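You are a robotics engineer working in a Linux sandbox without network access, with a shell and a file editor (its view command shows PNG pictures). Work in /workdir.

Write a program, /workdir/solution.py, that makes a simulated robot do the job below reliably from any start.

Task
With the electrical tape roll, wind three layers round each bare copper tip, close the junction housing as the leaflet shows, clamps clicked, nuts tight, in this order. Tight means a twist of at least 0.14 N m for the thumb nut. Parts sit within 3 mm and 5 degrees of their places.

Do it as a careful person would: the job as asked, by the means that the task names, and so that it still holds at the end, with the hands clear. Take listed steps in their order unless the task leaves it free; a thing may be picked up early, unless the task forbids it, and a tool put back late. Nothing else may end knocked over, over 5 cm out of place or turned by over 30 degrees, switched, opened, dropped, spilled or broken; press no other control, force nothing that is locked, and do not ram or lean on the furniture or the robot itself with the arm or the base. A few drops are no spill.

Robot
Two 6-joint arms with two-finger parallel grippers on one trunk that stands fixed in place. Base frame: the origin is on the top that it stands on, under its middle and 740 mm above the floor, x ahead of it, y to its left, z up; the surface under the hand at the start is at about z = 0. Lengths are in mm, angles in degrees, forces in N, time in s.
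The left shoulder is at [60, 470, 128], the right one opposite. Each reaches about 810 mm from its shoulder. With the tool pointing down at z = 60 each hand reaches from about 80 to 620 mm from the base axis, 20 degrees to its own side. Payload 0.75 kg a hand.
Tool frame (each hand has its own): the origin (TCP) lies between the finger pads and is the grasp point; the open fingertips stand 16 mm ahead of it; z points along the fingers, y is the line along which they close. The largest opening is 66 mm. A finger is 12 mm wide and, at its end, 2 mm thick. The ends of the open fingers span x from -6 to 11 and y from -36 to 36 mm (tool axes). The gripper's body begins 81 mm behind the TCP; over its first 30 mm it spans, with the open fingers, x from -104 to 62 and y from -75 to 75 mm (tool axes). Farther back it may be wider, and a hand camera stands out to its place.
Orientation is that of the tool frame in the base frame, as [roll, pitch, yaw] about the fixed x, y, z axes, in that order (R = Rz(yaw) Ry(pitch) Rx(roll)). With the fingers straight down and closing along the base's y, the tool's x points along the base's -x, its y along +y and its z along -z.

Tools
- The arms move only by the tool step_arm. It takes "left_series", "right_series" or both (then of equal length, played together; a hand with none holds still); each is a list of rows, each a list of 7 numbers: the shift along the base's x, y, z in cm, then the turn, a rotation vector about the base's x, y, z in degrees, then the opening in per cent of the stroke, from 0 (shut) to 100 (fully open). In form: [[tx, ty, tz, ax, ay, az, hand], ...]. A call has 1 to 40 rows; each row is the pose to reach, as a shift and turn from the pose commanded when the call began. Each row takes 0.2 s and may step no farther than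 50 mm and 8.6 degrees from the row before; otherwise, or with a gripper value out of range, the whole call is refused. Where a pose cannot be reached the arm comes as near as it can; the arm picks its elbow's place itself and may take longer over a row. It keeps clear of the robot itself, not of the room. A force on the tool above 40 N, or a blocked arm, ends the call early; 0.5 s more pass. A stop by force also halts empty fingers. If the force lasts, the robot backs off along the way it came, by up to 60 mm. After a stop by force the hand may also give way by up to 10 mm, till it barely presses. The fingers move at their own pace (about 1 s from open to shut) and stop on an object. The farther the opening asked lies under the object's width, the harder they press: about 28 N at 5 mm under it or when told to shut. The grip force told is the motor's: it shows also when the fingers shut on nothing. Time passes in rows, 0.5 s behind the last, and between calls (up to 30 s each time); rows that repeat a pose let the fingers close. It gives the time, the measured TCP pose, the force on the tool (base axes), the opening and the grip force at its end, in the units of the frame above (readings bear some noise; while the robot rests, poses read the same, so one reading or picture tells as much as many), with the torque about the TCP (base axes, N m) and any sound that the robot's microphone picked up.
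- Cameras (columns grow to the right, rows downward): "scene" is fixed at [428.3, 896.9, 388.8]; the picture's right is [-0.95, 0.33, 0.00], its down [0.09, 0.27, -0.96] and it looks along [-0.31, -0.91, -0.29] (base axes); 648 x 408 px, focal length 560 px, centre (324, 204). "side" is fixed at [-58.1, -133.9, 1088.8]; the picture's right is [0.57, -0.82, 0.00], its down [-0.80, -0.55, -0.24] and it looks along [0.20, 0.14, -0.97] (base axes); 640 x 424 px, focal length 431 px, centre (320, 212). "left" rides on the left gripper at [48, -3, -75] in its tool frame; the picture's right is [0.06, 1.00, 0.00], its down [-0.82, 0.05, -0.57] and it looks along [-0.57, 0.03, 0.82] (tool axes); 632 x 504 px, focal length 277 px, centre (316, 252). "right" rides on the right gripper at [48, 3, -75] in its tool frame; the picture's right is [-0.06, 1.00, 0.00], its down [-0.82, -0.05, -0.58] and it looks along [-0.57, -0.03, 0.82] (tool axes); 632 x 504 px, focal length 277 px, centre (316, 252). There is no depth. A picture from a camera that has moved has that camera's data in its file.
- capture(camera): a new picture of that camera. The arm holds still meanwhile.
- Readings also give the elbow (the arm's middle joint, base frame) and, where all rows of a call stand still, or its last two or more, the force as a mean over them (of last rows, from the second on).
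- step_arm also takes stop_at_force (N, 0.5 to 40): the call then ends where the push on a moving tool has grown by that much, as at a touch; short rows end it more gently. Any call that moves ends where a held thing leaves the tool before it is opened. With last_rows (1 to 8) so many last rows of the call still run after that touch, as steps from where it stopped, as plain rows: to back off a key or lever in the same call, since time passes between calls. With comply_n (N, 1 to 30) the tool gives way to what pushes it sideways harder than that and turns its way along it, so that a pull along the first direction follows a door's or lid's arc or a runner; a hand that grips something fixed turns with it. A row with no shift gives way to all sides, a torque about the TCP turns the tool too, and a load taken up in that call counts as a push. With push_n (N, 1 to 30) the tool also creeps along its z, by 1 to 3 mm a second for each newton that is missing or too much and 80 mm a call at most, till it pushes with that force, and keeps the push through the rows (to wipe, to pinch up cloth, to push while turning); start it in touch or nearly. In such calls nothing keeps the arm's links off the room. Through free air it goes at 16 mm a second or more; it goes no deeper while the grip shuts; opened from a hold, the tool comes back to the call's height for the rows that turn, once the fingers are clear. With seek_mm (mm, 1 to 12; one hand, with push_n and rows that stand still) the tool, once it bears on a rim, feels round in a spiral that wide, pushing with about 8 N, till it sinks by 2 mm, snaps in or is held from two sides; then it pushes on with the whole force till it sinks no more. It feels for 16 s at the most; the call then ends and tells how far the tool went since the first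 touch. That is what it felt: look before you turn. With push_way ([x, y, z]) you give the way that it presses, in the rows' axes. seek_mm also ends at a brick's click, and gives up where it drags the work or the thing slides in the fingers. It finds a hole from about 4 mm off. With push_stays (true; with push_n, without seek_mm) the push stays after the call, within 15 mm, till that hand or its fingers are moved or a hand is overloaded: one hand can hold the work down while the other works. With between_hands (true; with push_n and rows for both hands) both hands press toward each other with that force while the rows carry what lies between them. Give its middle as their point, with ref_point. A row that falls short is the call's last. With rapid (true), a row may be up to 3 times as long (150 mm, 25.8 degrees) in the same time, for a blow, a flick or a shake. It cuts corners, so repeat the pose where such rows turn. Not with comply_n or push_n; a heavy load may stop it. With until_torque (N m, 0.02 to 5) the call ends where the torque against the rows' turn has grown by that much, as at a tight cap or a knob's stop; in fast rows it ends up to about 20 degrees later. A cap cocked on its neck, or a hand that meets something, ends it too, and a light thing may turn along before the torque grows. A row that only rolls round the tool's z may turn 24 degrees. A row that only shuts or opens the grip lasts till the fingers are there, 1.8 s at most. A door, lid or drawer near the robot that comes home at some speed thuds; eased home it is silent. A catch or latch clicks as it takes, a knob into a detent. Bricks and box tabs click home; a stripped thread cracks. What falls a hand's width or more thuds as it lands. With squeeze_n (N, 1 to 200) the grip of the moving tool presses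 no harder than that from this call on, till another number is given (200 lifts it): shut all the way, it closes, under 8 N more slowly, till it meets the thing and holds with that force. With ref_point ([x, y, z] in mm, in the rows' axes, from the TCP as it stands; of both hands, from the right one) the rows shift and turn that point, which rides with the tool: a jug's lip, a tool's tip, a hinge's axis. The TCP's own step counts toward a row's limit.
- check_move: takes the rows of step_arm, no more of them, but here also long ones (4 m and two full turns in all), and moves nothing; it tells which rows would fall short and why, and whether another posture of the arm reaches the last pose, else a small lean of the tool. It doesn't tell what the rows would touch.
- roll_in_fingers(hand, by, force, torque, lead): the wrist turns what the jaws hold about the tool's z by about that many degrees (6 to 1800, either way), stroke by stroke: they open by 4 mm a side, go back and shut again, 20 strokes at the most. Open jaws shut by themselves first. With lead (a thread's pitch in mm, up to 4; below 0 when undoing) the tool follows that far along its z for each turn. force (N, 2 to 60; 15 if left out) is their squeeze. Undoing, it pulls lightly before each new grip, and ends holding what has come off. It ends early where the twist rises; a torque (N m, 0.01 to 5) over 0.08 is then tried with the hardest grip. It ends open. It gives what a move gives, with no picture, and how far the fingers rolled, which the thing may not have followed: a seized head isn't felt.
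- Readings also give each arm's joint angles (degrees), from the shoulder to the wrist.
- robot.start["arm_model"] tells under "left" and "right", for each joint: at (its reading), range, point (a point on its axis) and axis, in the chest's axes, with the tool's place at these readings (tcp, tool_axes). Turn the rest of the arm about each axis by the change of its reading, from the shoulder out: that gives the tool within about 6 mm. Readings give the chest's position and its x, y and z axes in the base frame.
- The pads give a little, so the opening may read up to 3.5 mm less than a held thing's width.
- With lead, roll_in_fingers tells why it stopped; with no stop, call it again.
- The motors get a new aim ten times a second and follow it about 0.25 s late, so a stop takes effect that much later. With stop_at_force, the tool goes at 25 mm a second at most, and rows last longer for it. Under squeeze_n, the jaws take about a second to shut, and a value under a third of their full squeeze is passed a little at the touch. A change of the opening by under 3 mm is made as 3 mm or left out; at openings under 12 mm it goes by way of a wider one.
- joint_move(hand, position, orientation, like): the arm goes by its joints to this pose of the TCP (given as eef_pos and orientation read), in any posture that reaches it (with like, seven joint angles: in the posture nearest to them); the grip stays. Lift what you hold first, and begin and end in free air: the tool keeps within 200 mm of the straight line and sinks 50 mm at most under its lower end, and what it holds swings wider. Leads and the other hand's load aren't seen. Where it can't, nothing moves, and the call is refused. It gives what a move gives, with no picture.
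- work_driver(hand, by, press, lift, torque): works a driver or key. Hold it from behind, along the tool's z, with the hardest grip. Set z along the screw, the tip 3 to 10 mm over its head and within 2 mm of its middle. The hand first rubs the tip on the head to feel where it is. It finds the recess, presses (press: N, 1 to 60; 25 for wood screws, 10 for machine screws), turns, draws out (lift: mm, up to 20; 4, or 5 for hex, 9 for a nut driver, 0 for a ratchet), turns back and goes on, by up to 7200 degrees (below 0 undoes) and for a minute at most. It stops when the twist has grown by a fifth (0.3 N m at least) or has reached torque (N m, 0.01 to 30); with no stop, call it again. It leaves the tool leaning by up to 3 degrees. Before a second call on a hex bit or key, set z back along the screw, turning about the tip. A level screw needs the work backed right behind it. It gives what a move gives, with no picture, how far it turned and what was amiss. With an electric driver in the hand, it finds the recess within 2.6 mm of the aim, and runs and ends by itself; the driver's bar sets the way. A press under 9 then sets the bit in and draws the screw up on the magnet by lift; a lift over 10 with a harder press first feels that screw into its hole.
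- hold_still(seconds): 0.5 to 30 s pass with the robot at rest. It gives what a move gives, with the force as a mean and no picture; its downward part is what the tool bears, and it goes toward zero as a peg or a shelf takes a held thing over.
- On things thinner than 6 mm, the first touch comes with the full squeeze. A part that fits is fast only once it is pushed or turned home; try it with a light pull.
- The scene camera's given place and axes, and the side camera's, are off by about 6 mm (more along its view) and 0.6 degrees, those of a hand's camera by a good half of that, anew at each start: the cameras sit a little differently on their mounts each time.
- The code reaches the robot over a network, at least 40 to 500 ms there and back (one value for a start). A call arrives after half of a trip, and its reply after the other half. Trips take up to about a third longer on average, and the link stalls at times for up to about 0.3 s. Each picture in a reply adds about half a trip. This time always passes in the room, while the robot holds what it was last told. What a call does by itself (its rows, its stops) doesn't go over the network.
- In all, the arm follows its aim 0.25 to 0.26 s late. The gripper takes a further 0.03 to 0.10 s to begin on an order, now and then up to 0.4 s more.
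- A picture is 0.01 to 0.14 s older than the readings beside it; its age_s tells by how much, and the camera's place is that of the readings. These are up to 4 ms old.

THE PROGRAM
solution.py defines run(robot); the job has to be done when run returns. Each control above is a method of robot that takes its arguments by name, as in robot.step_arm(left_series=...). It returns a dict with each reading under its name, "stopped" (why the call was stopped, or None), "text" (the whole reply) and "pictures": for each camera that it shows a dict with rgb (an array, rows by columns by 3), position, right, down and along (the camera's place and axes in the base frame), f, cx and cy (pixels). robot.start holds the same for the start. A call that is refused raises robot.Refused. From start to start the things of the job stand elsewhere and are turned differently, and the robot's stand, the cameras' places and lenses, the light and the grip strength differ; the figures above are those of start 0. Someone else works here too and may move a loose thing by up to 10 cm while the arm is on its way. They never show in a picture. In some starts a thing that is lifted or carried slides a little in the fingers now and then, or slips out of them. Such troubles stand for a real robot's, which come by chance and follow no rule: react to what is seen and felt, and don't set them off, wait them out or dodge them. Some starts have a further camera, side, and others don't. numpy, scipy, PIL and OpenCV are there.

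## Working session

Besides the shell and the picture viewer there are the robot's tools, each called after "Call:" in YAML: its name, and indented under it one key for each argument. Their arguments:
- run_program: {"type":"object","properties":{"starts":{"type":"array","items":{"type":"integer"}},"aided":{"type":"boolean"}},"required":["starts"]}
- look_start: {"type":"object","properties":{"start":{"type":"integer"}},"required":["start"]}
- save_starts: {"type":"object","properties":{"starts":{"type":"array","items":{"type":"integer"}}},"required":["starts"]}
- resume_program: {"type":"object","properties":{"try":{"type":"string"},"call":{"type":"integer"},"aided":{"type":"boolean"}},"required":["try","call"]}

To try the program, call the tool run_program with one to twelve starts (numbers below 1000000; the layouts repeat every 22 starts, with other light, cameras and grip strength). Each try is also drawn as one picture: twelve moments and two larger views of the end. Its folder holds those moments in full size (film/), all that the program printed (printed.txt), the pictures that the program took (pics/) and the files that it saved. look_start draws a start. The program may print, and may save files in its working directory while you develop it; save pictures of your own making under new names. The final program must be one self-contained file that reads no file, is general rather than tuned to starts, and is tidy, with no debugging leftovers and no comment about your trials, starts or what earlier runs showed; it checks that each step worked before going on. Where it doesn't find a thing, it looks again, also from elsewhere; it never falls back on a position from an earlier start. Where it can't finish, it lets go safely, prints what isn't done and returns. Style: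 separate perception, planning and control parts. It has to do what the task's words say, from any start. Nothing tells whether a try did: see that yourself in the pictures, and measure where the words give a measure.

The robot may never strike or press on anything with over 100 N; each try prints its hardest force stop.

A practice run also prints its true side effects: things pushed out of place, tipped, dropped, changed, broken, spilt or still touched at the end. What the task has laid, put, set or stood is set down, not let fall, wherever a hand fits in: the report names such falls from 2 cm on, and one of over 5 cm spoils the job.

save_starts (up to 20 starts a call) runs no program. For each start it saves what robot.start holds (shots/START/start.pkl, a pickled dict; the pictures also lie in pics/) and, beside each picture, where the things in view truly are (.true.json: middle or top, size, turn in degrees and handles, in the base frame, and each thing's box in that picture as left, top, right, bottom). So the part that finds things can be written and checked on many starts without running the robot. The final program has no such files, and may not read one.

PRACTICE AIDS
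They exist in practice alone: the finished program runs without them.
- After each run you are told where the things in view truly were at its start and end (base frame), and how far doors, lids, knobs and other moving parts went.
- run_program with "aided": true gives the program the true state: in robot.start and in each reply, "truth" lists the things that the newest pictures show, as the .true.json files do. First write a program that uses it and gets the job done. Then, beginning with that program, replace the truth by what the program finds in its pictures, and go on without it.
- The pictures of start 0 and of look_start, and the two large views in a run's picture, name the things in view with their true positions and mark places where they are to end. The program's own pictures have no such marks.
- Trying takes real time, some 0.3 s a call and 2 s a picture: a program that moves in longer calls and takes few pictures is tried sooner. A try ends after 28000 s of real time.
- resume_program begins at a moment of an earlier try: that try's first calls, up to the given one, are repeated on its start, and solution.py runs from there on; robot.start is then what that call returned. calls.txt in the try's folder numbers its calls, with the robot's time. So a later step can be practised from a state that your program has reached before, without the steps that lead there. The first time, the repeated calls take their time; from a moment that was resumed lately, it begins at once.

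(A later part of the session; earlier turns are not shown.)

```bash
cd /workdir && cat src/14_parts.py src/16_joints.py src/18_errors.py
```

```text
# ---- The loose parts. A part's frame lies in its middle, with z up as it is fitted.

def turns(step):
    return [lying(0, 0, yaw) for yaw in range(0, 360, step)]


class Kind:
    """half: half the size. symmetries: the turns that make no difference.
    rests: the ways in which it may lie on a level top."""

    symmetries = turns(15) + [turn @ Pose(R=rot(X * 180)) for turn in turns(15)]
    rests = [np.eye(3)]

    def resting(self, x, y, yaw, rest, level=0.0):
        return Pose((x, y, level + np.abs(rest[2]) @ self.half), rot(Z * yaw) @ rest)

    def blocks(self):
        """Boxes about the part's middle that hold it, each as its far upper corner."""
        return [self.half]


class Roll(Kind):
    name, half = "tape roll", np.array([24.5, 24.5, 8.5])
    CORE = (17.35, 18.9)

    def outline(self, eye):
        return drum_outline(self.half[0], self.half[2], eye)

    def core(self, eye):
        inner, outer = (circle(np.sign(eye[2]) * self.half[2] * Z, r, 60) for r in self.CORE)
        return joined([inner._replace(outward=-inner.outward), outer])

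    def looks(self, view):
        return np.maximum(view.not_table, soft_step(-view.grey, -32, 8))

    def stages(self, view, reaches, on_table, scale):
        if on_table:
            stages = [(self.outline, reach, self.looks(view)) for reach in reaches]
        else:
            stages = [(self.core, reach, 2.5 * view.redness) for reach in reaches]
        if scale < 1.8:
            return stages + [(self.outline, 2, None)]
        return stages + [(self.core, 3, 2.5 * view.redness),
                         (lambda eye: joined([self.core(eye), self.outline(eye)]), 2, None)]


class Nut(Kind):
    name, half = "thumb nut", np.array([10.7, 10.7, 8.0])
    symmetries = turns(15)
    rests = [np.eye(3), *(turn.R @ rot(X * 90) for turn in turns(30)), rot(X * 180)]
    # Its profile, from the plain collar underneath over the ribbed grip to the face.
    HEIGHTS, RADII = (-8.0, -5.3, -3.8, 7.0, 8.0), (8.8, 8.8, 10.95, 10.95, 10.1)
    RIBS, BORE, MOUTH = 11.2, 3.15, 3.8

    def in_the_way(self, edges, eye, steps):
        """Whether the nut is met at one of these steps along the edges' lines of sight."""
        points = edges.points + steps[:, None, None] * unit(eye - edges.points)
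        radii = np.interp(points[..., 2], self.HEIGHTS, self.RADII, 0, 0)
        return (np.hypot(points[..., 0], points[..., 1]) < radii - 0.1).any(0)

    def ring(self, index):
        ring = circle(Z * self.HEIGHTS[index], self.RADII[index], 60)
        return ring._replace(outward=ring.outward + Z * np.sign(self.HEIGHTS[index]))

    def flanks(self, eye):
        radius, low, high = self.RIBS, *self.HEIGHTS[2:4]
        apart = np.degrees(np.arccos(min(radius / np.hypot(*eye[:2]), 1)))
        ways = [heading(bearing(eye) + turn) for turn in (-apart, apart)]
        return joined(line(radius * way + Z * low, radius * way + Z * high, way,
                           int(12 * (1 - abs(unit(eye)[2])))) for way in ways)

    def outline(self, eye, rings=(0, 2, 3, 4)):
        edges = joined([self.flanks(eye), *map(self.ring, rings)])
        return subset(edges, ~self.in_the_way(edges, eye, np.arange(-20, 20, 0.7)))

    def details(self, eye):
        near, bore, others = (4, self.BORE, (0, 2)) if eye[2] > 0 else (0, self.MOUTH, (2, 3, 4))
        if abs(unit(eye - Z * self.HEIGHTS[near])[2]) < 0.3:
            return self.outline(eye)
        return joined([self.ring(near), circle(Z * self.HEIGHTS[near], bore, 30),
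                       self.outline(eye, others)])

    def looks(self, view):
        warmth = np.log((view.colour[..., 0] + 8) / (view.colour[..., 2] + 8))
        glare = soft_step(np.maximum(view.grey + 30, view.rgb[..., 0]), 240, 10)
        return np.max([view.yellow, soft_step(warmth, 0.9, 0.1), glare], 0)

    def stages(self, view, reaches, on_table, scale):
        brass = (self.looks(view) if on_table else
                 np.sqrt(np.maximum(view.colour[..., 0] - view.colour[..., 2], 0) + 4) / 8)
        stages = [(self.outline, reach, brass) for reach in reaches]
        if scale < 1.6:
            return stages + [(self.outline, 2, None)]
        return stages + [(self.details, reach, None) for reach in (4, 2)]


class Clamp(Kind):
    name, half = "lead clamp", np.array([20.0, 8.0, 10.0])
    symmetries = turns(180)
    rests = [rot(X * angle) for angle in (0, 90, -90, 180)]
    GROOVE, HOLE = (3.6, -3.4), 2.9
    BODIES = [((-20, -8, GROOVE[1]), (20, 8, 10)),
              ((-20, -8, -10), (-GROOVE[0], 8, 0)), ((GROOVE[0], -8, -10), (20, 8, 0))]
    EDGES = placed(Pose(R=rot(90 * X)), prism(
        [(20, 10), (-20, 10), (-20, -10), (-GROOVE[0], -10), (-GROOVE[0], GROOVE[1]), GROOVE,
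         (GROOVE[0], -10), (20, -10)], -8, 8, 1.3))

    def outline(self, eye):
        return silhouette(self.EDGES, eye, self.BODIES)

    def details(self, eye):
        holes = [circle((x, 0, 10 * np.sign(eye[2])), self.HOLE, 16) for x in (-PIN_X, PIN_X)]
        return joined([unblocked(self.EDGES, eye, self.BODIES)]
                      + (holes if abs(unit(eye)[2]) > 0.5 else []))

    def looks(self, view):
        return view.yellow

    def stages(self, view, reaches, on_table, scale):
        return ([(self.outline, reach, view.yellow) for reach in reaches]
                + [(self.details, 2, None)])


class Cover(Kind):
    name, half = "cover", np.array([40.0, 75.0, 10.0])
    symmetries = turns(180)
    PLATE, HANDLE, LABEL, HOLE = 3.3, (15.0, 29.5), (12.05, 26.05), 3.9
    BODIES = [(-half, (40, 75, PLATE - 10)), ((-HANDLE[0], -HANDLE[1], -10), (*HANDLE, 10))]
    TOP, FOOT = rectangle(40, 75, PLATE - 10, 2.5), rectangle(40, 75, -10, 2.5)

    def blocks(self):
        return [np.array(high) for _, high in self.BODIES]

    def label(self, eye):
        return rectangle(*self.LABEL, 9.8, 1.5)

    def outline(self, eye):
        return unblocked(joined([subset(self.TOP, ~facing(self.TOP, eye)),
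                                 subset(self.FOOT, facing(self.FOOT, eye))]), eye, self.BODIES[1:])

    def details(self, eye):
        holes = [circle((0, y, self.PLATE - 10), self.HOLE, 16) for y in (-STUD_Y, STUD_Y)]
        return unblocked(joined([self.label(eye), self.TOP, *holes]), eye, self.BODIES[1:])

    def looks(self, view):
        return view.not_table

    def stages(self, view, reaches, on_table, scale):
        return ([(self.label, reach, view.yellow) for reach in reaches]
                + [(self.outline, reach, view.not_table) for reach in (10, 5) if on_table]
                + [(self.details, reach, None) for reach in (3, 2)])


ROLL, NUT, CLAMP, COVER = Roll(), Nut(), Clamp(), Cover()


def fit_part(view, kind, guess, spread, on_table=True):
    """The pose of a part near the guess, and the fit. `spread` is the guess's covariance."""
    camera = view.camera.inv()
    scale = view.f / np.linalg.norm(camera(guess.p))
    slack = 3.5 * scale * np.sqrt(spread.diagonal()[:3].max())
    reaches = [r for r in (28, 18, 10, 6, 4) if r < max(slack, 6.5)]
    fit = fit_shape(view, lambda x: camera @ guess.moved(x), spread,
                    kind.stages(view, reaches, on_table, scale))
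    return guess.moved(fit.x), fit


def levelled(pose, guess):
    """The pose with no other tilt than the guess has."""
    return Pose(pose.p, rot(guess.twist_to(pose)[3:] * Z) @ guess.R)


def hide_part(view, kind, pose, grow=3):
    in_camera = view.camera.inv() @ pose
    points = in_camera(kind.outline(in_camera.inv().p).points)
    if len(points) > 2 and points[:, 2].min() > 5:
        view.hide(points, grow)


TABLE_CELL = 2.0
TABLE_GRID = np.meshgrid(np.arange(-150, 620, TABLE_CELL), np.arange(-720, 720, TABLE_CELL))
Sighting = namedtuple("Sighting", "score kind pose")


def roll_guesses(view, level_at):
    solid, known = top_view(view, ROLL.looks(view), 2 * ROLL.half[2], TABLE_GRID)
    radius = np.hypot(*np.meshgrid(*[np.arange(-18, 19) * TABLE_CELL] * 2))
    ring, bare = (radius > 18) & (radius < 24), (radius < 9) | ((radius > 28) & (radius < 35))
    score = cv2.filter2D(((solid - 0.5) * known).astype(np.float32), -1,
                         ring / ring.sum() - bare / bare.sum())
    for row, column in np.argwhere((score == cv2.dilate(score, np.ones((21, 21)))) & (score > 0.3)):
        x, y = TABLE_GRID[0][row, column], TABLE_GRID[1][row, column]
        yield [(ROLL, ROLL.resting(x, y, 0, np.eye(3), level_at((x, y, 0))))]


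def yellow_guesses(view, level_at):
    """For each yellow patch, the parts that it might belong to."""
    mask = cv2.morphologyEx(((NUT.looks(view) > 0.5) & (view.hidden == 0)).astype(np.uint8),
                            cv2.MORPH_CLOSE, np.ones((3, 3), np.uint8))
    count, labels, stats, middles = cv2.connectedComponentsWithStats(mask)
    for i in np.flatnonzero(stats[1:, cv2.CC_STAT_AREA] > 50) + 1:
        level = level_at(view.on_plane(middles[i], 20))
        points = view.on_plane(np.argwhere(labels == i)[:, ::-1], level + 9)
        middle = points.mean(0)
        seen = view.camera.inv()(middle)
        area = len(points) * (seen[2] / view.f) ** 2 * unit(seen)[2]
        yaw = bearing(np.linalg.eigh(np.cov(points[:, :2].T))[1][:, 1])
        guesses = []
        if 170 < area < 650:
            # From afar a nut looks alike however it lies.
            guesses += [(NUT, NUT.resting(*middle[:2], 0, rest, level))
                        for rest in NUT.rests[:None if np.linalg.norm(seen) < 180 else 1]]
        if 430 < area < 1600:
            guesses += [(CLAMP, CLAMP.resting(*middle[:2], yaw, rest, level))
                        for rest in CLAMP.rests]
        if 400 < area < 1700:
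            x, y, _ = view.on_plane(middles[i], level + 20)
            guesses.append((COVER, COVER.resting(x, y, yaw + 90, np.eye(3), level)))
        yield guesses


def table_around(view, kind, pose):
    """The share of bare table in a ring round the part."""
    ring = circle(pose.p * (1, 1, 0), np.hypot(*kind.half[:2]) + 14, 40).points
    pixels = view.project(ring)[None]
    return 1 - np.mean(np.r_[sample(view.not_table, pixels)[view.shows(pixels)], 1.0])


def outline_contrast(view, kind, pose):
    """By how much the picture looks more like the part just inside its outline than outside."""
    in_camera = view.camera.inv() @ pose
    pixels, _, across = in_picture(view, in_camera, kind.outline(in_camera.inv().p))
    offset = max(3.0, 2 * view.f / np.linalg.norm(in_camera.p))
    inside, outside = (np.clip(pixels + k * across, -10, 2000)[None] for k in (-offset, offset))
    image, seen = kind.looks(view), view.shows(inside) & view.shows(outside)
    step = (sample(image, inside) - sample(image, outside)) * seen
    return float(step.sum() / max(seen.sum(), 0.7 * seen.size, 1))


def sight_part(view, kind, guess):
    """The sighting of a part that rests about as guessed; it scores 0 if there is none."""
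    pose, fit = fit_part(view, kind, guess, spread_of(4.5, 4.5, 2.5, 0.7, 0.7, 10))
    seen = fit.support > 0.5 and fit.count > 30 and abs(fit.x[2]) < 7
    nearness = 1.2 - np.linalg.norm(guess.p - view.camera.p) / 1500
    score = fit.support * outline_contrast(view, kind, pose) * nearness if seen else 0.0
    return Sighting(score, kind, levelled(pose, guess))


def detect_parts(view, level_at):
    """The loose parts that the view shows. level_at(point) is the height of the top there."""
    sightings = []
    for guesses in itertools.chain(roll_guesses(view, level_at), yellow_guesses(view, level_at)):
        rivals = [sight_part(view, kind, guess) for kind, guess in guesses
                  if np.linalg.norm(guess.p - view.camera.p) < 520
                  and (level_at(guess.p) > 0 or table_around(view, kind, guess) > 0.3)]
        sightings += sorted((s for s in rivals if s.score > 0.4), key=lambda s: -s.score)[:1]
    return sightings


class TableMap:
    """What else is on the table: slim things such as leads, which are low, and broad ones
    ahead of the robot's feet such as the cards, which rise with a slope."""

    LOW_HEIGHT, TALL_SLOPE, FEET_END = 9.0, np.radians(68), 175.0

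    def __init__(self):
        self.weight, self.covered = np.zeros((2, *TABLE_GRID[0].shape), np.float32)
        self.to_low = self.to_tall = np.full(TABLE_GRID[0].shape, 1000, np.float32)

    def add(self, view):
        """Take in a view in which the known things are hidden."""
        evidence, known = top_view(view, view.not_table, 3, TABLE_GRID)
        x, y, z = view.camera.p
        weight = known * (1e5 / ((TABLE_GRID[0] - x) ** 2 + (TABLE_GRID[1] - y) ** 2 + z * z)) ** 3
        self.weight += weight
        self.covered += weight * evidence

    def settle(self):
        _, labels, stats, _ = cv2.connectedComponentsWithStats(
            (self.covered > 0.45 * self.weight).astype(np.uint8))
        low = ((labels > 0) & (stats[labels, cv2.CC_STAT_AREA] > 40)).astype(np.uint8)
        tall = low * (TABLE_GRID[0] > self.FEET_END)
        for operation, cells in ((cv2.MORPH_CLOSE, 5), (cv2.MORPH_OPEN, 25), (cv2.MORPH_CLOSE, 61)):
            tall = cv2.morphologyEx(tall, operation, np.ones((cells, cells), np.uint8))
        self.to_low = TABLE_CELL * cv2.distanceTransform(1 - low, cv2.DIST_L2, 5)
        self.to_tall = TABLE_CELL * (cv2.distanceTransform(1 - tall, cv2.DIST_L2, 5)
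                                     - cv2.distanceTransform(tall, cv2.DIST_L2, 5))

    def distance(self, points):
        cells = (points[None, :, :2] - (TABLE_GRID[0][0, 0], TABLE_GRID[1][0, 0])) / TABLE_CELL
        heights = points[:, 2]
        low = np.hypot(sample(self.to_low, cells)[0], np.maximum(heights - self.LOW_HEIGHT, 0))
        tall = (sample(self.to_tall, cells)[0] * np.sin(self.TALL_SLOPE)
                + heights * np.cos(self.TALL_SLOPE))
        return min(low.min(), tall.min())


# ---- The wire joints. `end` is the housing's frame, turned so that the joint lies at +y.

def joint_pixels(view, end, angle, lengths, offsets):
    """Pixels along a joint that is bent by this angle, a row for each offset from its axis."""
    axis = end.R @ rot(X * angle) @ Z
    points = end(JOINT_PIVOT) + np.outer(lengths, axis)
    aside = unit(np.cross(axis, points.mean(0) - view.camera.p))
    return view.project(points + np.outer(offsets, aside)[:, None])


def bare_copper(view, end):
    """Whether an upright tip shows copper rather than black tape."""
    pixels = joint_pixels(view, end, 0, JOINT_LENGTH - np.linspace(COPPER_LENGTH - 1.5, 2.5, 18),
                          np.linspace(-2, 2, 9))
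    bare = (view.colour[..., 0] - view.colour[..., 2]) / 6 + np.maximum(view.grey - 50, 0) / 25
    return np.convolve(sample(bare, pixels).mean(1), np.ones(5) / 5, "valid").min() > 1.2


def joint_angle(view, end):
    """By what angle a joint is bent, from its red or blue twist; None if it is not seen."""
    logs = np.log(view.colour + 8)
    colours = soft_step(view.redness, 0.6, 0.15), soft_step(logs[..., 2] - logs[..., 0], 0.5, 0.15)
    angles, scores = np.arange(-20, 101, 4), []
    for angle in angles:
        pixels = joint_pixels(view, end, angle, np.linspace(25, 62, 30), np.linspace(-4, 4, 17))
        scores.append(max(np.convolve(sample(colour, pixels).mean(1), np.ones(9) / 9, "valid").max()
                          for colour in colours))
    scores = np.array(scores)
    return angles[scores > 0.9 * scores.max()].mean() if scores.max() > 0.5 else None


# ---- Where the hands truly are

class ArmErrors:
    """Learns how far the tool truly lies from its reading, as a Gaussian process over the
    joint angles, from views of the housing."""

    BASE = np.array([10.0, 10.0, 3.0, 1.0, 1.0, 2.5])
    LOCAL = np.array([0.6, 0.6, 0.5, 0.15, 0.15, 0.15])
    NOISE = np.array([0.2, 0.2, 0.2, 0.05, 0.05, 0.05])

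    def __init__(self, chain):
        self.chain = chain
        self.postures, self.features, self.tools, self.noises = [], [], [], []

    def features_at(self, q):
        tool, jacobian = self.chain.pose(q), self.chain.jacobian(q)
        base = np.eye(6)
        base[:3, 3:] = np.radians(np.cross(np.eye(3), tool.p - self.chain.shoulder)).T
        return np.hstack([2 * jacobian, base * self.BASE,
                          np.kron(np.eye(2), tool.R) * (1.5, 1.5, 1.5, 0.7, 0.7, 0.7),
                          jacobian * self.chain.gravity(q) * (0, 0.3, 0.5, 2, 2, 2),
                          0.7 * jacobian * np.sin(np.radians(q)),
                          0.7 * jacobian * np.cos(np.radians(q))])

    def covariance_with(self, q, features):
        near = np.exp(-0.5 * np.square((np.array(self.postures) - q) / 18).sum(1))
        return (features @ np.vstack(self.features).T
                + np.kron(near, np.diag(self.LOCAL ** 2)))

    def add(self, q, tool, information):
        self.postures.append(q)
        self.features.append(self.features_at(q))
        self.tools.append(tool)
        self.noises.append(np.linalg.inv(information + 1e-4 * np.eye(6)) + np.diag(self.NOISE ** 2))
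        self.solve()

    def change_frame(self, change):
        self.tools = [change @ tool for tool in self.tools]
        self.solve()

    def solve(self):
        joint = np.vstack([self.covariance_with(*each)
                           for each in zip(self.postures, self.features)])
        self.inverse = np.linalg.inv(joint + block_diag(*self.noises))
        self.weights = self.inverse @ np.concatenate(
            [self.chain.pose(q).twist_to(tool) for q, tool in zip(self.postures, self.tools)])

    def shoulder(self):
        """Where the arm's shoulder seems to be."""
        shift = np.vstack(self.features)[:, 6:9].T @ self.weights * self.BASE[:3]
        return self.chain.shoulder + shift

    def twist(self, q):
        if not self.postures:
            return np.zeros(6)
        return self.covariance_with(q, self.features_at(q)) @ self.weights

    def spread(self, q):
        features = self.features_at(q)
        spread = features @ features.T + np.diag(self.LOCAL ** 2 + self.NOISE ** 2)
        if self.postures:
            shared = self.covariance_with(q, features)
            spread -= shared @ self.inverse @ shared.T
        return spread

    def true_pose(self, q):
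        return self.chain.pose(q).moved(self.twist(q))

    def joints_for(self, pose, rounds=3):
        """The joint readings at which the tool truly has this pose."""
        q = self.chain.joints(pose)
        for _ in range(rounds):
            q = self.chain.joints(pose.moved(-self.twist(q)))
        return q
```

```bash
cd /workdir && cat src/20_planning.py
```

```text
# ======================================================================================
# Planning
# ======================================================================================

def box_points(low, high, spacing):
    """Points all over the surface of a box."""
    axes = [np.linspace(a, b, int(np.ceil(abs(b - a) / spacing)) + 1) for a, b in zip(low, high)]
    points = np.array(list(itertools.product(*axes)))
    return points[((points == low) | (points == high)).any(1)]


FINGER_POINTS = np.vstack([np.linspace(a, b, 10) for a, b in (
    ((-1, 0, 16.2), (-27, 6, -47)), ((9, 0, 16.2), (19, 6, -47)),
    ((-1, 2.3, 16.2), (-27, 30, -47)), ((9, 2.3, 16.2), (21, 30, -47)))]
    + [box_points((-27, 5, -70), (32, 35, -45), 15)])
BODY_POINTS = np.vstack([box_points(*each, 18) for each in (
    ((-20, -75, -100), (25, 75, -70)), ((25, -20, -100), (60, 20, -76)),
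    ((-104, -22, -125), (-20, 22, -81)), ((-116, -22, -135), (-70, 22, -108)),
    ((-35, -40, -220), (35, 40, -100)))])
# The robot's camera pole and its arms' feet, as cylinders: two ends and a radius.
FEET = [(60, 470, 0), (60, -470, 0)]
ROBOT_PARTS = [((0, 0, 0), (0, 0, 60), 55), ((0, 0, 0), (0, 0, 100), 37),
               ((0, 0, 98), (-165, 0, 570), 26)] + [
    (foot, foot + Z * height, radius) for foot in FEET for height, radius in ((70, 100), (180, 68))]
KEEP_OUT = (85, 120)    # height and radius round a foot into which the robot lets no hand go


def hand_points(gap):
    finger = FINGER_POINTS + Y * gap / 2
    return np.vstack([finger, finger * (1, -1, 1), BODY_POINTS])


def distance_beyond(beyond):
    return (np.linalg.norm(np.maximum(beyond, 0), axis=1) + np.minimum(beyond.max(1), 0)).min()


def box_distance(points, pose, half):
    return distance_beyond(np.abs(pose.inv()(points)) - half)


def cylinder_distance(points, a, b, radius):
    axis, offsets = np.subtract(b, a), points - np.add(a, b) / 2
    along = offsets @ unit(axis)
    across = np.linalg.norm(offsets - np.outer(along, unit(axis)), axis=1)
    return distance_beyond(np.c_[across - radius, np.abs(along) - np.linalg.norm(axis) / 2])


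class Part:
    def __init__(self, kind, pose):
        self.kind, self.pose = kind, pose

    def sits_at(self, pose):
        twist = self.pose.twist_to(pose)
        return np.abs(twist[:3]).max() < 3.5 and np.abs(twist[3:]).max() < 5

    def distance(self, points):
        half = self.kind.half
        if self.kind in (ROLL, NUT):
            return cylinder_distance(points, self.pose(-Z * half), self.pose(Z * half), half[0])
        return box_distance(points, self.pose, half)


class Scene:
    """What is known to stand on the table."""

    def __init__(self, housing):
        self.housing = housing
        self.loose, self.fitted = [], []
        self.table = TableMap()
        self.upright = {1, -1}

    @property
    def covered(self):
        return any(part.kind is COVER for part in self.fitted)

    def end(self, side):
        """The housing's frame, turned so that this end (1 or -1) is the one at +y."""
        return self.housing @ lying(0, 0, 90 - 90 * side)

    def solids(self):
        """The housing and what is fitted to it, as boxes that stand on the table: for each
        the pose of its foot, and its half width, half length and height."""
        solids = [(self.housing, BOARD), (self.housing, BOX)]
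        for side in (1, -1):
            solids.append((self.end(side) @ Pose(Y * STUD_Y), np.array([3, 3, STUD_TOP])))
            if side in self.upright:
                solids.append((self.end(side) @ Pose(JOINT_PIVOT * (1, 1, 0)),
                               np.array([4, 4, JOINT_PIVOT[2] + JOINT_LENGTH])))
        return solids + [(lying(*part.pose.p[:2], part.pose.yaw), corner + Z * part.pose.p[2])
                         for part in self.fitted for corner in part.kind.blocks()]

    def level_at(self, point):
        local = np.abs(self.housing.inv()(point)[:2])
        if self.covered and (local < BOX[:2]).all():
            return BOX[2] + COVER.PLATE
        return BOARD[2] if (local < BOARD[:2]).all() else 0.0

    def is_free(self, pose, ignore=None):
        """Whether no part is known to be at this place."""
        return all(np.linalg.norm((part.pose.p - pose.p)[:2]) > 18
                   for part in self.fitted + self.loose if part is not ignore)

    def clearance(self, points, ignore=None, floor=0.0):
        """How far the points are from everything that stands higher than the floor."""
        distances = [cylinder_distance(points, *each) for each in ROBOT_PARTS]
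        distances += [part.distance(points) for part in self.loose if part is not ignore]
        distances += [box_distance(points, pose, size) for pose, size in self.solids()
                      if size[2] > floor + 3]
        return min(*distances, self.table.distance(points))


# ---- Grasps

def grasp_at(point, pad, turn):
    """The tool in a part's frame, with the tool's point `pad` on the part's `point`."""
    return Pose(np.asarray(point, float) - turn @ pad, turn)


Grasp = namedtuple("Grasp", "tool width cost")
GRASPS = {
    ROLL: [Grasp(grasp_at(Z * 1.2, (4, 0, 10.7), pointing_down(0, pitch)), 49, abs(pitch) / 15)
           for pitch in (0, -15, -30, 30)],
    NUT: [Grasp(grasp_at(Z * 1.0, (0.5, 0, 10.2), pointing_down()), 22, 0)]
    + [Grasp(grasp_at((0, 0, 0), (4, 0, 12.5), pointing_down(0, pitch)), 22, 1)
       for pitch in (12, -20, 40, -50, 90)],
    COVER: [Grasp(grasp_at(Z * 3.0, (4, 0, 10.7), pointing_down(90, pitch)), 30, -pitch / 15)
            for pitch in (0, -15)],
    CLAMP: [Grasp(grasp_at((0, 0, 0), (5.5, 0, 12.5), pointing_down(90, pitch)), 40, pitch % 90 > 0)
            for pitch in (0, 20, -20, 40, -50, 90, -90, 70, -70, 110, -110, 130, 180)]
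    + [Grasp(grasp_at((x, 0, 0), (5.5, 0, 12.5), rot(X * turn) @ pointing_down(0, lean * x)),
             16 if turn % 180 == 0 else 20, 2.5)
       for turn in (0, 90, 180, -90) for x in (-11, 11) for lean in (0, 2.5)],
}
SHUT_TIPS = np.array([4, 0, FINGERTIP])
PLAY = 14.0         # how much wider than a part the fingers open
HOVER = 42.0        # height above a grasp from which the hand looks and comes down
ROOM = 20.0         # a clearance that is as good as any
DETOUR = 3.0        # the gain in rating that is worth setting a part down on the way
Plan = namedtuple("Plan", "rating arm grasp start goal direct")


class Errand:
    """Where a part has to go: to one of the goals, held in one of the grasps. With `shifts`
    it is not let go there, but moved about by these."""

    def __init__(self, kind, goals, grasps=None, shifts=None):
        self.kind, self.goals, self.shifts = kind, goals, shifts
        self.grasps = grasps or GRASPS[kind]


def leeway(arm, tool, points):
    """How far these points of the hand, as the robot reads them, stay out of its keep-out."""
    foot = arm.chain.shoulder * (1, 1, 0)
    if np.linalg.norm(tool.p - foot) > 330:
        return np.inf
    read = arm.chain.pose(arm.errors.joints_for(tool, rounds=1))
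    return cylinder_distance(read(points), foot, foot + Z * KEEP_OUT[0], KEEP_OUT[1])


def backing_off(arm, tool, gap):
    """The level shift, along the pads, that gives the hand leeway at the arm's foot."""
    along = unit(np.cross(tool.R[:, 1], Z))
    along *= np.sign(along @ (tool.p - arm.chain.shoulder))
    return max((along * shift for shift in range(0, 17, 2)),
               key=lambda shift: min(leeway(arm, tool.shifted(shift), hand_points(gap)), 7))


def rate_hand(scene, arm, tool, gap, floor, ignore=None):
    """Rates the room that the hand has at a pose and straight above it; below 0 it has none."""
    if tool.R[2, 2] > -0.6 or abs(tool.R[2, 1]) > 0.3:
        return -np.inf
    above = tool.shifted(Z * HOVER)
    if any((np.abs(pose.twist_to(tool)) < (20, 20, 50, 12, 12, 25)).all() for pose in arm.barred):
        return -np.inf
    room = min(ROOM, arm.margin(tool), arm.margin(above))
    if room < 0:
        return room - 100
    points = hand_points(gap)
    room = min(room, 2 * (tool(BODY_POINTS)[:, 2].min() - floor) - 8, leeway(arm, tool, points) + 8,
               scene.clearance(np.vstack([tool(points), above(points)]), ignore, floor))
    awkward = np.abs(arm.chain.joints(tool)[[3, 5]]).sum() / 300 + 30 * abs(tool.R[2, 1])
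    return min(room, 4.5 + room * 0.35) - awkward


def best_pose(scene, arm, part, grasp, poses, shifts=None):
    """Of these poses of the part, the one at which the hand has most room, and its rating."""
    gap = grasp.width if shifts else min(grasp.width + PLAY, arm.STROKE)
    best = (-np.inf, None)
    for pose in poses:
        rating = np.inf
        for at in map(pose.shifted, shifts or [0]):
            floor = min(at.p[2] - np.abs(at.R[2]) @ part.kind.half, STUD_TOP)
            rating = min(rating, rate_hand(scene, arm, at @ grasp.tool, gap, floor, part) - grasp.cost)
            if rating <= best[0]:
                break
        else:
            best = (rating, pose)
    return best


def alike(kind, pose):
    return [pose @ symmetry for symmetry in kind.symmetries]


def stopovers(scene, part):
    """Poses on free spots of the table near the housing at which a part may be set down."""
    kind, spots = part.kind, []
    body = box_points(-kind.half, kind.half, 15)
    grid = np.array(list(itertools.product(range(100, 400, 20), range(-340, 360, 20))))
    for spot in grid[np.argsort(np.linalg.norm(grid - scene.housing.p[:2] * (1.3, 0.5), axis=1))]:
        if (len(spots) < 8 and all(np.linalg.norm(spot - other) > 70 for other in spots)
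                and scene.clearance(Pose((*spot, 8))(body), part) > 32):
            spots.append(spot)
    yaws = (0,) if kind in (ROLL, NUT) else range(0, 180, 30)
    return [kind.resting(*spot, yaw + scene.housing.yaw, rest) for spot in spots for yaw in yaws
            for rest in kind.rests[:3 if kind is CLAMP else 1]]


def plan_carry(scene, arms, part, errand):
    """The next carry that brings a part to its goal: straight there, or to a free spot from
    which it is taken in another way."""
    kind = part.kind
    ways = list(itertools.product(arms, GRASPS[kind]))

    def ratings(poses, shifts=None):
        found = [best_pose(scene, arm, part, grasp, poses, shifts) for arm, grasp in ways]
        return np.array([each[0] for each in found]), [each[1] for each in found]

    first, starts = ratings(alike(kind, part.pose))
    last, goals = ratings(errand.goals, errand.shifts)
    last[[not any(grasp is each for each in errand.grasps) for _, grasp in ways]] = -np.inf
    onward = last
    if np.minimum(first, last).max() < min(first.max(), last.max()) - DETOUR:
        table = [ratings(alike(kind, stop)) for stop in stopovers(scene, part)]
        room = np.array([each[0] for each in table]).reshape(-1, len(ways))
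        for _ in range(2 if table else 0):
            worth = np.minimum(room, onward).max(1)
            through = np.minimum(room, worth[:, None])
            onward = np.maximum(last, through.max(0) - DETOUR)
    rating = np.minimum(first - (onward > last) * DETOUR, onward)
    way = int((rating + 0.01 * np.maximum(onward, -ROOM)).argmax())
    direct = onward[way] == last[way]
    goal = goals[way] if direct else table[through[:, way].argmax()][1][way]
    return Plan(rating[way] + DETOUR * (not direct), *ways[way], starts[way], goal, direct)


def plan_press(scene, arms, point):
    """The arm, and its tool's pose, with which shut fingers best press down on a point."""
    ways = [(arm, grasp_at(point, SHUT_TIPS, pointing_down(yaw)))
            for arm in arms for yaw in range(0, 360, 30)]
    return max(ways, key=lambda way: rate_hand(scene, *way, 0, point[2])
               - np.abs(way[0].chain.joints(way[1]) - way[0].q).max() / 100)


# ---- Tape and joints

ORBIT = 47.0        # the radius on which the roll's middle circles a tip


def copper(scene, side):
    return scene.end(side)(JOINT_PIVOT + Z * (JOINT_LENGTH - COPPER_LENGTH / 2))


def taping_errand(scene, sides):
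    """The roll has to circle these tips, held level, with the hand's camera looking ahead."""
    housing = scene.housing
    shifts = [copper(scene, side) - housing.p + ORBIT * heading(angle)
              for side in sides for angle in range(0, 360, 45)]
    shifts += [copper(scene, side) - housing.p + Z * 70 for side in sides]
    return Errand(ROLL, [housing @ lying(0, 0, yaw) for yaw in range(-45, 46, 15)],
                  GRASPS[ROLL][:2], shifts)


def touching_side(arm, tool, tip):
    """The bearing from which the roll's rim is pressed on a tip: one at which the camera sees
    the tip, and near the way in which the arm gives without rising or sinking."""
    sideways = bearing(tip - arm.chain.shoulder) + 90
    return tool.yaw + np.clip(wrap(sideways - tool.yaw, 180), -35, 35)


def lifted(arm, tool, height):
    """The tool so much higher, leaning away from the shoulder as far as the reach requires."""
    axis = unit(np.cross(Z, arm.chain.shoulder - tool.p))
    poses = [tool.moved(np.r_[Z * height, lean * axis]) for lean in range(0, 41, 5)]
    return max(poses, key=lambda pose: min(arm.margin(pose), 6))


def pusher(end, side, angle):
    """The pose in which shut fingers lie against a joint that is bent by this angle."""
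    point = JOINT_PIVOT + rot(X * angle) @ (0, 5.5, 46)
    return end @ grasp_at(point, SHUT_TIPS, rot(-X * 25) @ pointing_down(90 - 90 * side))


# ---- Routes

def straight_path(chain, start, goal, shares):
    """Poses at these shares of the straight way. The tool turns the way its joints allow."""
    q0, q1, twist = chain.joints(start), chain.joints(goal), start.twist_to(goal)
    if np.linalg.norm(twist[3:]) < 20 and np.abs(q1 - q0)[3:].max() < 150:
        return [start.moved(share * twist) for share in shares]
    return [Pose(start.p + share * twist[:3], chain.pose(q0 + share * (q1 - q0)).R)
            for share in shares]


def plan_route(scene, arm, start, goal, points, ignore):
    """Waypoints from start to goal along which the points, in the tool's frame, stay clear."""
    def room_at(pose):
        return min(scene.clearance(pose(points), ignore), 5 * arm.margin(pose))

    def room_between(a, b):
        if min(arm.margin(a), arm.margin(b)) < 0:
            return -np.inf
        count = 2 + int(np.abs(a.twist_to(b) * (1, 1, 1, 3, 3, 3)).max() / 15)
        poses = straight_path(arm.chain, a, b, np.linspace(0, 1, count))
        jumps = np.abs(np.diff([arm.chain.joints(pose) for pose in poses], axis=0)).max()
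        return min(map(room_at, poses)) if jumps < 45 else -np.inf

    def good_enough(options, room_of):
        """The first option with the wanted room, or else the best one; and its room."""
        best = (-np.inf, None)
        for option in options:
            best = max((room_of(option), option), best, key=lambda each: each[0])
            if best[0] >= wanted:
                break
        return best

    def gate(end, height):
        """A pose at this height that leads to the end: straight above it, where that can be."""
        above = Pose((*end.p[:2], max(height, end.p[2])), end.R)
        shifts = [0] + [aside * heading(angle) for aside in (60, 120) for angle in range(0, 360, 45)]
        return good_enough(map(above.shifted, shifts), partial(room_between, end))[1]

    def routes():
        yield [goal]
        for height in (max(start.p[2], goal.p[2]), 110, 150, 190, 80):
            rise, fall = gate(start, height), gate(goal, height)
            yield [rise, fall, goal]
            for y in (goal.p[1] / 2 + 110 * arm.side, 260 * arm.side):
                via = np.array([240, y, max(height, 110)])
                yield [rise, Pose(via, goal.R), fall, goal]
                yield [rise, Pose(via, start.R), Pose(via, goal.R), fall, goal]

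    wanted = min(ROOM, room_at(start) - 2, room_at(goal) - 2)
    room, best = good_enough(routes(), lambda route: min(map(room_between, [start] + route, route)))
    if room < min(wanted, 3):
        arm.barred.append(goal)
        raise Trouble(f"no clear way for the {arm.name} hand to {goal.p.round()}")
    return best
```

```bash
cd /workdir && cat src/30_control.py
```

```text
# ======================================================================================
# Control
# ======================================================================================

Held = namedtuple("Held", "part grasp in_tool as_taken gap")


class Friction:
    """Learns by how much each joint's aim has to lead it, beyond its sag, before the joint
    moves: the middle and the half width of its dead band, and its give to the taut tape for
    each unit of the tape's lever."""

    def __init__(self):
        self.state = np.c_[np.zeros(6), [0.32, 0.58, 0.45, 0.12, 0.1, 0.26],
                           [0.1, 0.02, 0.035, 0.145, 0.085, 0.0]]
        self.spread = np.array([spread_of(0.3, 0.08, 0.25 * give) for give in self.state[:, 2]])

    def reset(self):
        self.state[:, 0] = 0
        self.spread[:, 0, 0] += 0.1

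    def lead(self, ways, levers=0):
        return self.state[:, 0] + ways * self.state[:, 1] + levers * self.state[:, 2]

    def learn(self, lead, ways, levers, moved):
        travel = np.abs(moved).max()
        self.spread += spread_of(0.03 + 0.01 * min(travel, 40), 0.006, 0)
        for i, way in enumerate(ways):
            edge, noise = lead[i], 0.11 + 0.015 * min(travel, 12)
            if way == 0 and abs(moved[i]) < 0.25:
                continue
            row = np.array([1.0, way or np.sign(moved[i]), levers[i]])
            if way and way * moved[i] < 0.06:
                edge = way * max(way * edge + 0.12, way * row @ self.state[i])
            gain = self.spread[i] @ row / (row @ self.spread[i] @ row + noise ** 2)
            self.state[i] += gain * (edge - row @ self.state[i])
            self.spread[i] -= np.outer(gain, row @ self.spread[i])
        self.state = np.clip(self.state, (-2.5, 0.06, -0.1), (2.5, 1.0, 1.0))


class Arm:
    """One arm with its gripper and camera, moved in true poses."""

    ROW_TIME, ROW_SHIFT, ROW_TURN, CALL_ROWS = 0.2, 48.0, 8.3, 40
    STROKE = 66.1
    WEIGHTS = np.array([1.0, 1.0, 0.5, 0.7, 0.7, 1.2])      # of a miss in each axis
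    SAG = np.array([0.0, 0.135, 0.19, 1.5, 0.7, 0.0])       # degrees for each N m of weight
    JERK = np.array([0.08, 0.1, 0.1, 0.13, 0.15, 0.1])      # by which a joint misses a small step

    def __init__(self, robot, name, side):
        self.robot, self.name, self.side = robot, name, side
        self.chain = Chain(side)
        self.errors = ArmErrors(self.chain)
        self.friction = Friction()
        self.take_readings(robot.start)
        self.aim = self.reading
        self.opening = self.STROKE
        self.held = None
        self.tether = None      # the tip to which the held roll's tape is stuck
        self.barred = []        # poses to which the robot would not go
        self.sounds = []
        picture = robot.start["pictures"][name]
        self.table_colours = [table_colour(picture)]
        axes = np.column_stack([picture["right"], picture["down"], picture["along"]])
        self.mount = self.reading.inv() @ Pose(picture["position"],
                                               Rotation.from_matrix(axes).as_matrix())

    def take_readings(self, reply):
        self.reply = reply
        turn = Rotation.from_euler("xyz", reply[self.name + "_orientation"], degrees=True)
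        self.reading = Pose(reply[self.name + "_eef_pos"], turn.as_matrix())
        self.q = self.chain.joints(self.reading)
        self.force = np.array(reply[self.name + "_ft_force"])
        self.moment = np.array(reply[self.name + "_moment"])
        self.gap = reply[self.name + "_finger_gap"]

    @property
    def pose(self):
        return self.errors.true_pose(self.q)

    def look(self):
        picture = self.robot.capture(camera=self.name)["pictures"][self.name]
        self.table_colours.append(table_colour(picture))
        table = np.median(self.table_colours, axis=0)
        return self.update(View(picture, table, self.pose, self.mount, self.gap, self.q))

    def update(self, view):
        """Give one of this arm's views the best known pose of its camera."""
        view.tool, view.mount = self.errors.true_pose(view.posture), self.mount
        view.hide_fingers()
        return view

    def take_reply(self, reply):
        self.take_readings(reply)
        self.sounds += re.findall(r"heard: (.*)", reply["text"])

    def sag(self, q):
        return self.SAG * self.chain.gravity(q)

    def levers(self, q):
        """For each joint, by how many mm a degree of it draws the tape out."""
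        if self.tether is None:
            return np.zeros(6)
        outward = self.errors.true_pose(q)(self.held.in_tool.p) - self.tether
        return unit(outward) @ self.chain.jacobian(q)[:3]

    def aim_for(self, q, ways=0):
        """The aim that brings the joints to q when they come these ways."""
        return self.chain.pose(q - self.sag(q) + self.friction.lead(ways, self.levers(q)))

    def anchor(self):
        """Give the robot an aim outright, at which the arm rests where it is: for a beginning,
        and after the robot has changed the aim by itself."""
        self.friction.reset()
        self.aim = self.aim_for(self.q)
        try:
            self.take_reply(self.robot.joint_move(
                hand=self.name, position=self.aim.p.tolist(),
                orientation=Rotation.from_matrix(self.aim.R).as_euler("xyz", degrees=True).tolist(),
                like=self.reply[self.name + "_joint angles"]))
        except self.robot.Refused:
            self.aim = self.reading

    def play(self, twists, **options):
        """One call of rows, each a twist from the aim. Returns why it ended early, or None."""
        percent = float(np.clip(100 * self.opening / self.STROKE, 0, 100))
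        series = [[*(twist * (0.1, 0.1, 0.1, 1, 1, 1)).tolist(), percent] for twist in twists]
        reply = self.robot.step_arm(**{self.name + "_series": series}, **options)
        self.take_reply(reply)
        self.aim = self.aim.moved(twists[-1])
        short = re.search(r"hand out of reach.*", reply["text"])
        if short:
            self.barred.append(self.aim)
        if self.held and self.gap < self.held.gap - 5:
            lost, self.held, self.tether = self.held.part, None, None
            self.anchor()
            raise Trouble(f"the {lost.kind.name} has left the fingers")
        if short or "push_n" in options or "commanded pose is now" in reply["text"]:
            self.anchor()
        return reply["stopped"] or (short and short.group())

    def send(self, aims, **options):
        """Pass through these aims, one a row where their steps allow that."""
        rows, last = [], self.aim
        for aim in aims:
            step = last.twist_to(aim)
            parts = int(max(np.linalg.norm(step[:3]) / self.ROW_SHIFT,
                            np.linalg.norm(step[3:]) / self.ROW_TURN)) + 1
            rows += [last.moved(step * (k + 1) / parts) for k in range(parts)]
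            last = aim
        for first in range(0, len(rows), self.CALL_ROWS):
            batch = rows[first:first + self.CALL_ROWS]
            stopped = self.play([self.aim.twist_to(row) for row in batch], **options)
            if stopped:
                return stopped
        return None

    def roll(self, angle, speed, **options):
        """Turn the last joint alone, clockwise for a positive angle."""
        count = int(np.ceil(abs(angle) / (speed * self.ROW_TIME)))
        axis = np.r_[0, 0, 0, self.aim.R[:, 2]]
        return self.play([axis * angle * min(k + 1, count) / count for k in range(count + 1)], **options)

    def follow(self, poses, touching=False, **options):
        """Pass through these true poses, one a row, leading each joint by its friction."""
        start = anchor = self.q
        ways, aims = np.zeros(6), []
        for pose in poses:
            q = self.errors.joints_for(pose)
            going = np.abs(q - anchor) > 0.03
            ways = np.where(going, np.sign(q - anchor), ways)
            anchor = np.where(going, q, anchor)
            aims.append(self.aim_for(q, ways))
        stopped = self.send(aims + aims[-1:], **options)
        if not (stopped or touching):
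            lead = self.chain.joints(self.aim) + self.sag(self.q) - self.q
            self.friction.learn(lead, ways, self.levers(self.q), self.q - start)
        return stopped

    def path(self, target, speed):
        """One pose a row along the straight way to the target, easing in and out."""
        start = self.pose
        length = max(np.linalg.norm(target.p - start.p),
                     3 * np.abs(self.chain.joints(target) - self.chain.joints(start)).max())
        count = max(1, int(np.ceil(1.5 * length / (speed * self.ROW_TIME))))
        return straight_path(self.chain, start, target,
                             0.5 - 0.5 * np.cos(np.pi * np.arange(1, count + 1) / count))

    def miss(self, target):
        twist = self.pose.twist_to(target) * self.WEIGHTS
        return max(np.linalg.norm(twist[:3]), np.linalg.norm(twist[3:]))

    def nearer(self, target):
        """A pose near the target that takes only those joints whose step outweighs its jerk."""
        miss = self.pose.twist_to(target) * self.WEIGHTS
        jacobian = self.chain.jacobian(self.q) * self.WEIGHTS[:, None]
        options = []
        for joints in list(itertools.product((0, 1), repeat=6))[1:]:
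            moving = jacobian * joints
            step = np.linalg.lstsq(moving, miss, rcond=None)[0]
            options.append((np.sum((miss - moving @ step) ** 2) + np.sum((moving * self.JERK) ** 2), step))
        return self.errors.true_pose(self.q + min(options, key=lambda each: each[0])[1])

    def margin(self, target):
        return self.chain.margin(self.errors.joints_for(target, rounds=1))

    def go(self, target, speed=150.0, within=None, **options):
        """Move to a true pose; with `within`, correct until the tool is that near.
        Returns why the move ended early, or None."""
        if self.margin(target) < min(0, self.chain.margin(self.q) - 3):
            raise Trouble(f"the {self.name} arm does not reach {target.p.round()}")
        stopped = self.follow(self.path(target, speed), **options)
        for _ in range(7 if within else 0):
            if stopped or self.miss(target) < within:
                return stopped
            stopped = self.follow(self.path(self.nearer(target), 20.0), **options)
        if within and not stopped and self.miss(target) > within + 4:
            self.friction.reset()
            return "it does not get to its aim"
        return stopped

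    def settle(self, target):
        """Move slowly to a pose at which the tool may touch, making up once for a miss."""
        self.go(target, 20, touching=True)
        if self.miss(target) > 1.3:
            self.go(target.shifted(0.7 * np.clip(target.p - self.pose.p, -4, 4)), 20, touching=True)

    def sink(self, target, beyond):
        """Come straight down in small steps until something bears the tool, at most so far
        beyond the target. The steps are the smaller the stiffer the arm is."""
        lever = np.hypot(*(target.p - self.chain.shoulder)[:2])
        step = np.clip((lever / 200) ** 2, 1.0, 4.0)
        for height in np.arange(self.pose.p[2] - target.p[2] - step, -beyond - step, -step):
            stopped = self.go(target.shifted(Z * height), 20, touching=True)
            if stopped or (height < 3 and self.pose.p[2] - target.p[2] - height > 0.5 + step / 2):
                return

    def move(self, target, speed=150.0, within=None):
        """Move through free air."""
        stopped = self.go(target, speed, within)
        if stopped:
            raise Trouble(f"the {self.name} hand was held up: {stopped}")

    @property
    def carried(self):
        """The pose of the held part."""
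        return self.pose @ self.held.in_tool

    def placing(self, pose):
        """The tool's pose at which the held part has this pose."""
        return pose @ self.held.in_tool.inv()

    def grip(self, opening, **options):
        """Set the fingers' gap, with the joints at rest in the middle of their dead bands."""
        rows = 2 + int(abs(opening - self.gap) / 12)
        self.opening = opening
        return self.send([self.aim_for(self.q)] * rows, **options)

    def press(self, force, seconds, **options):
        """Push straight down with this force."""
        self.send([self.aim] * round(seconds / self.ROW_TIME), push_n=force, push_way=[0, 0, -1],
                  **options)

    def sight_housing(self, view, housing, covered=False):
        """Correct the arm's error model, and the view's pose, by the housing in the view."""
        fit = fit_tool_to_housing(view, housing, 4 * self.errors.spread(view.posture), covered)
        if fit.support < 0.6 or fit.count < 60:
            return False
        self.errors.add(view.posture, view.tool.moved(fit.x), fit.information)
        view.tool = self.errors.true_pose(view.posture)
        return True
```

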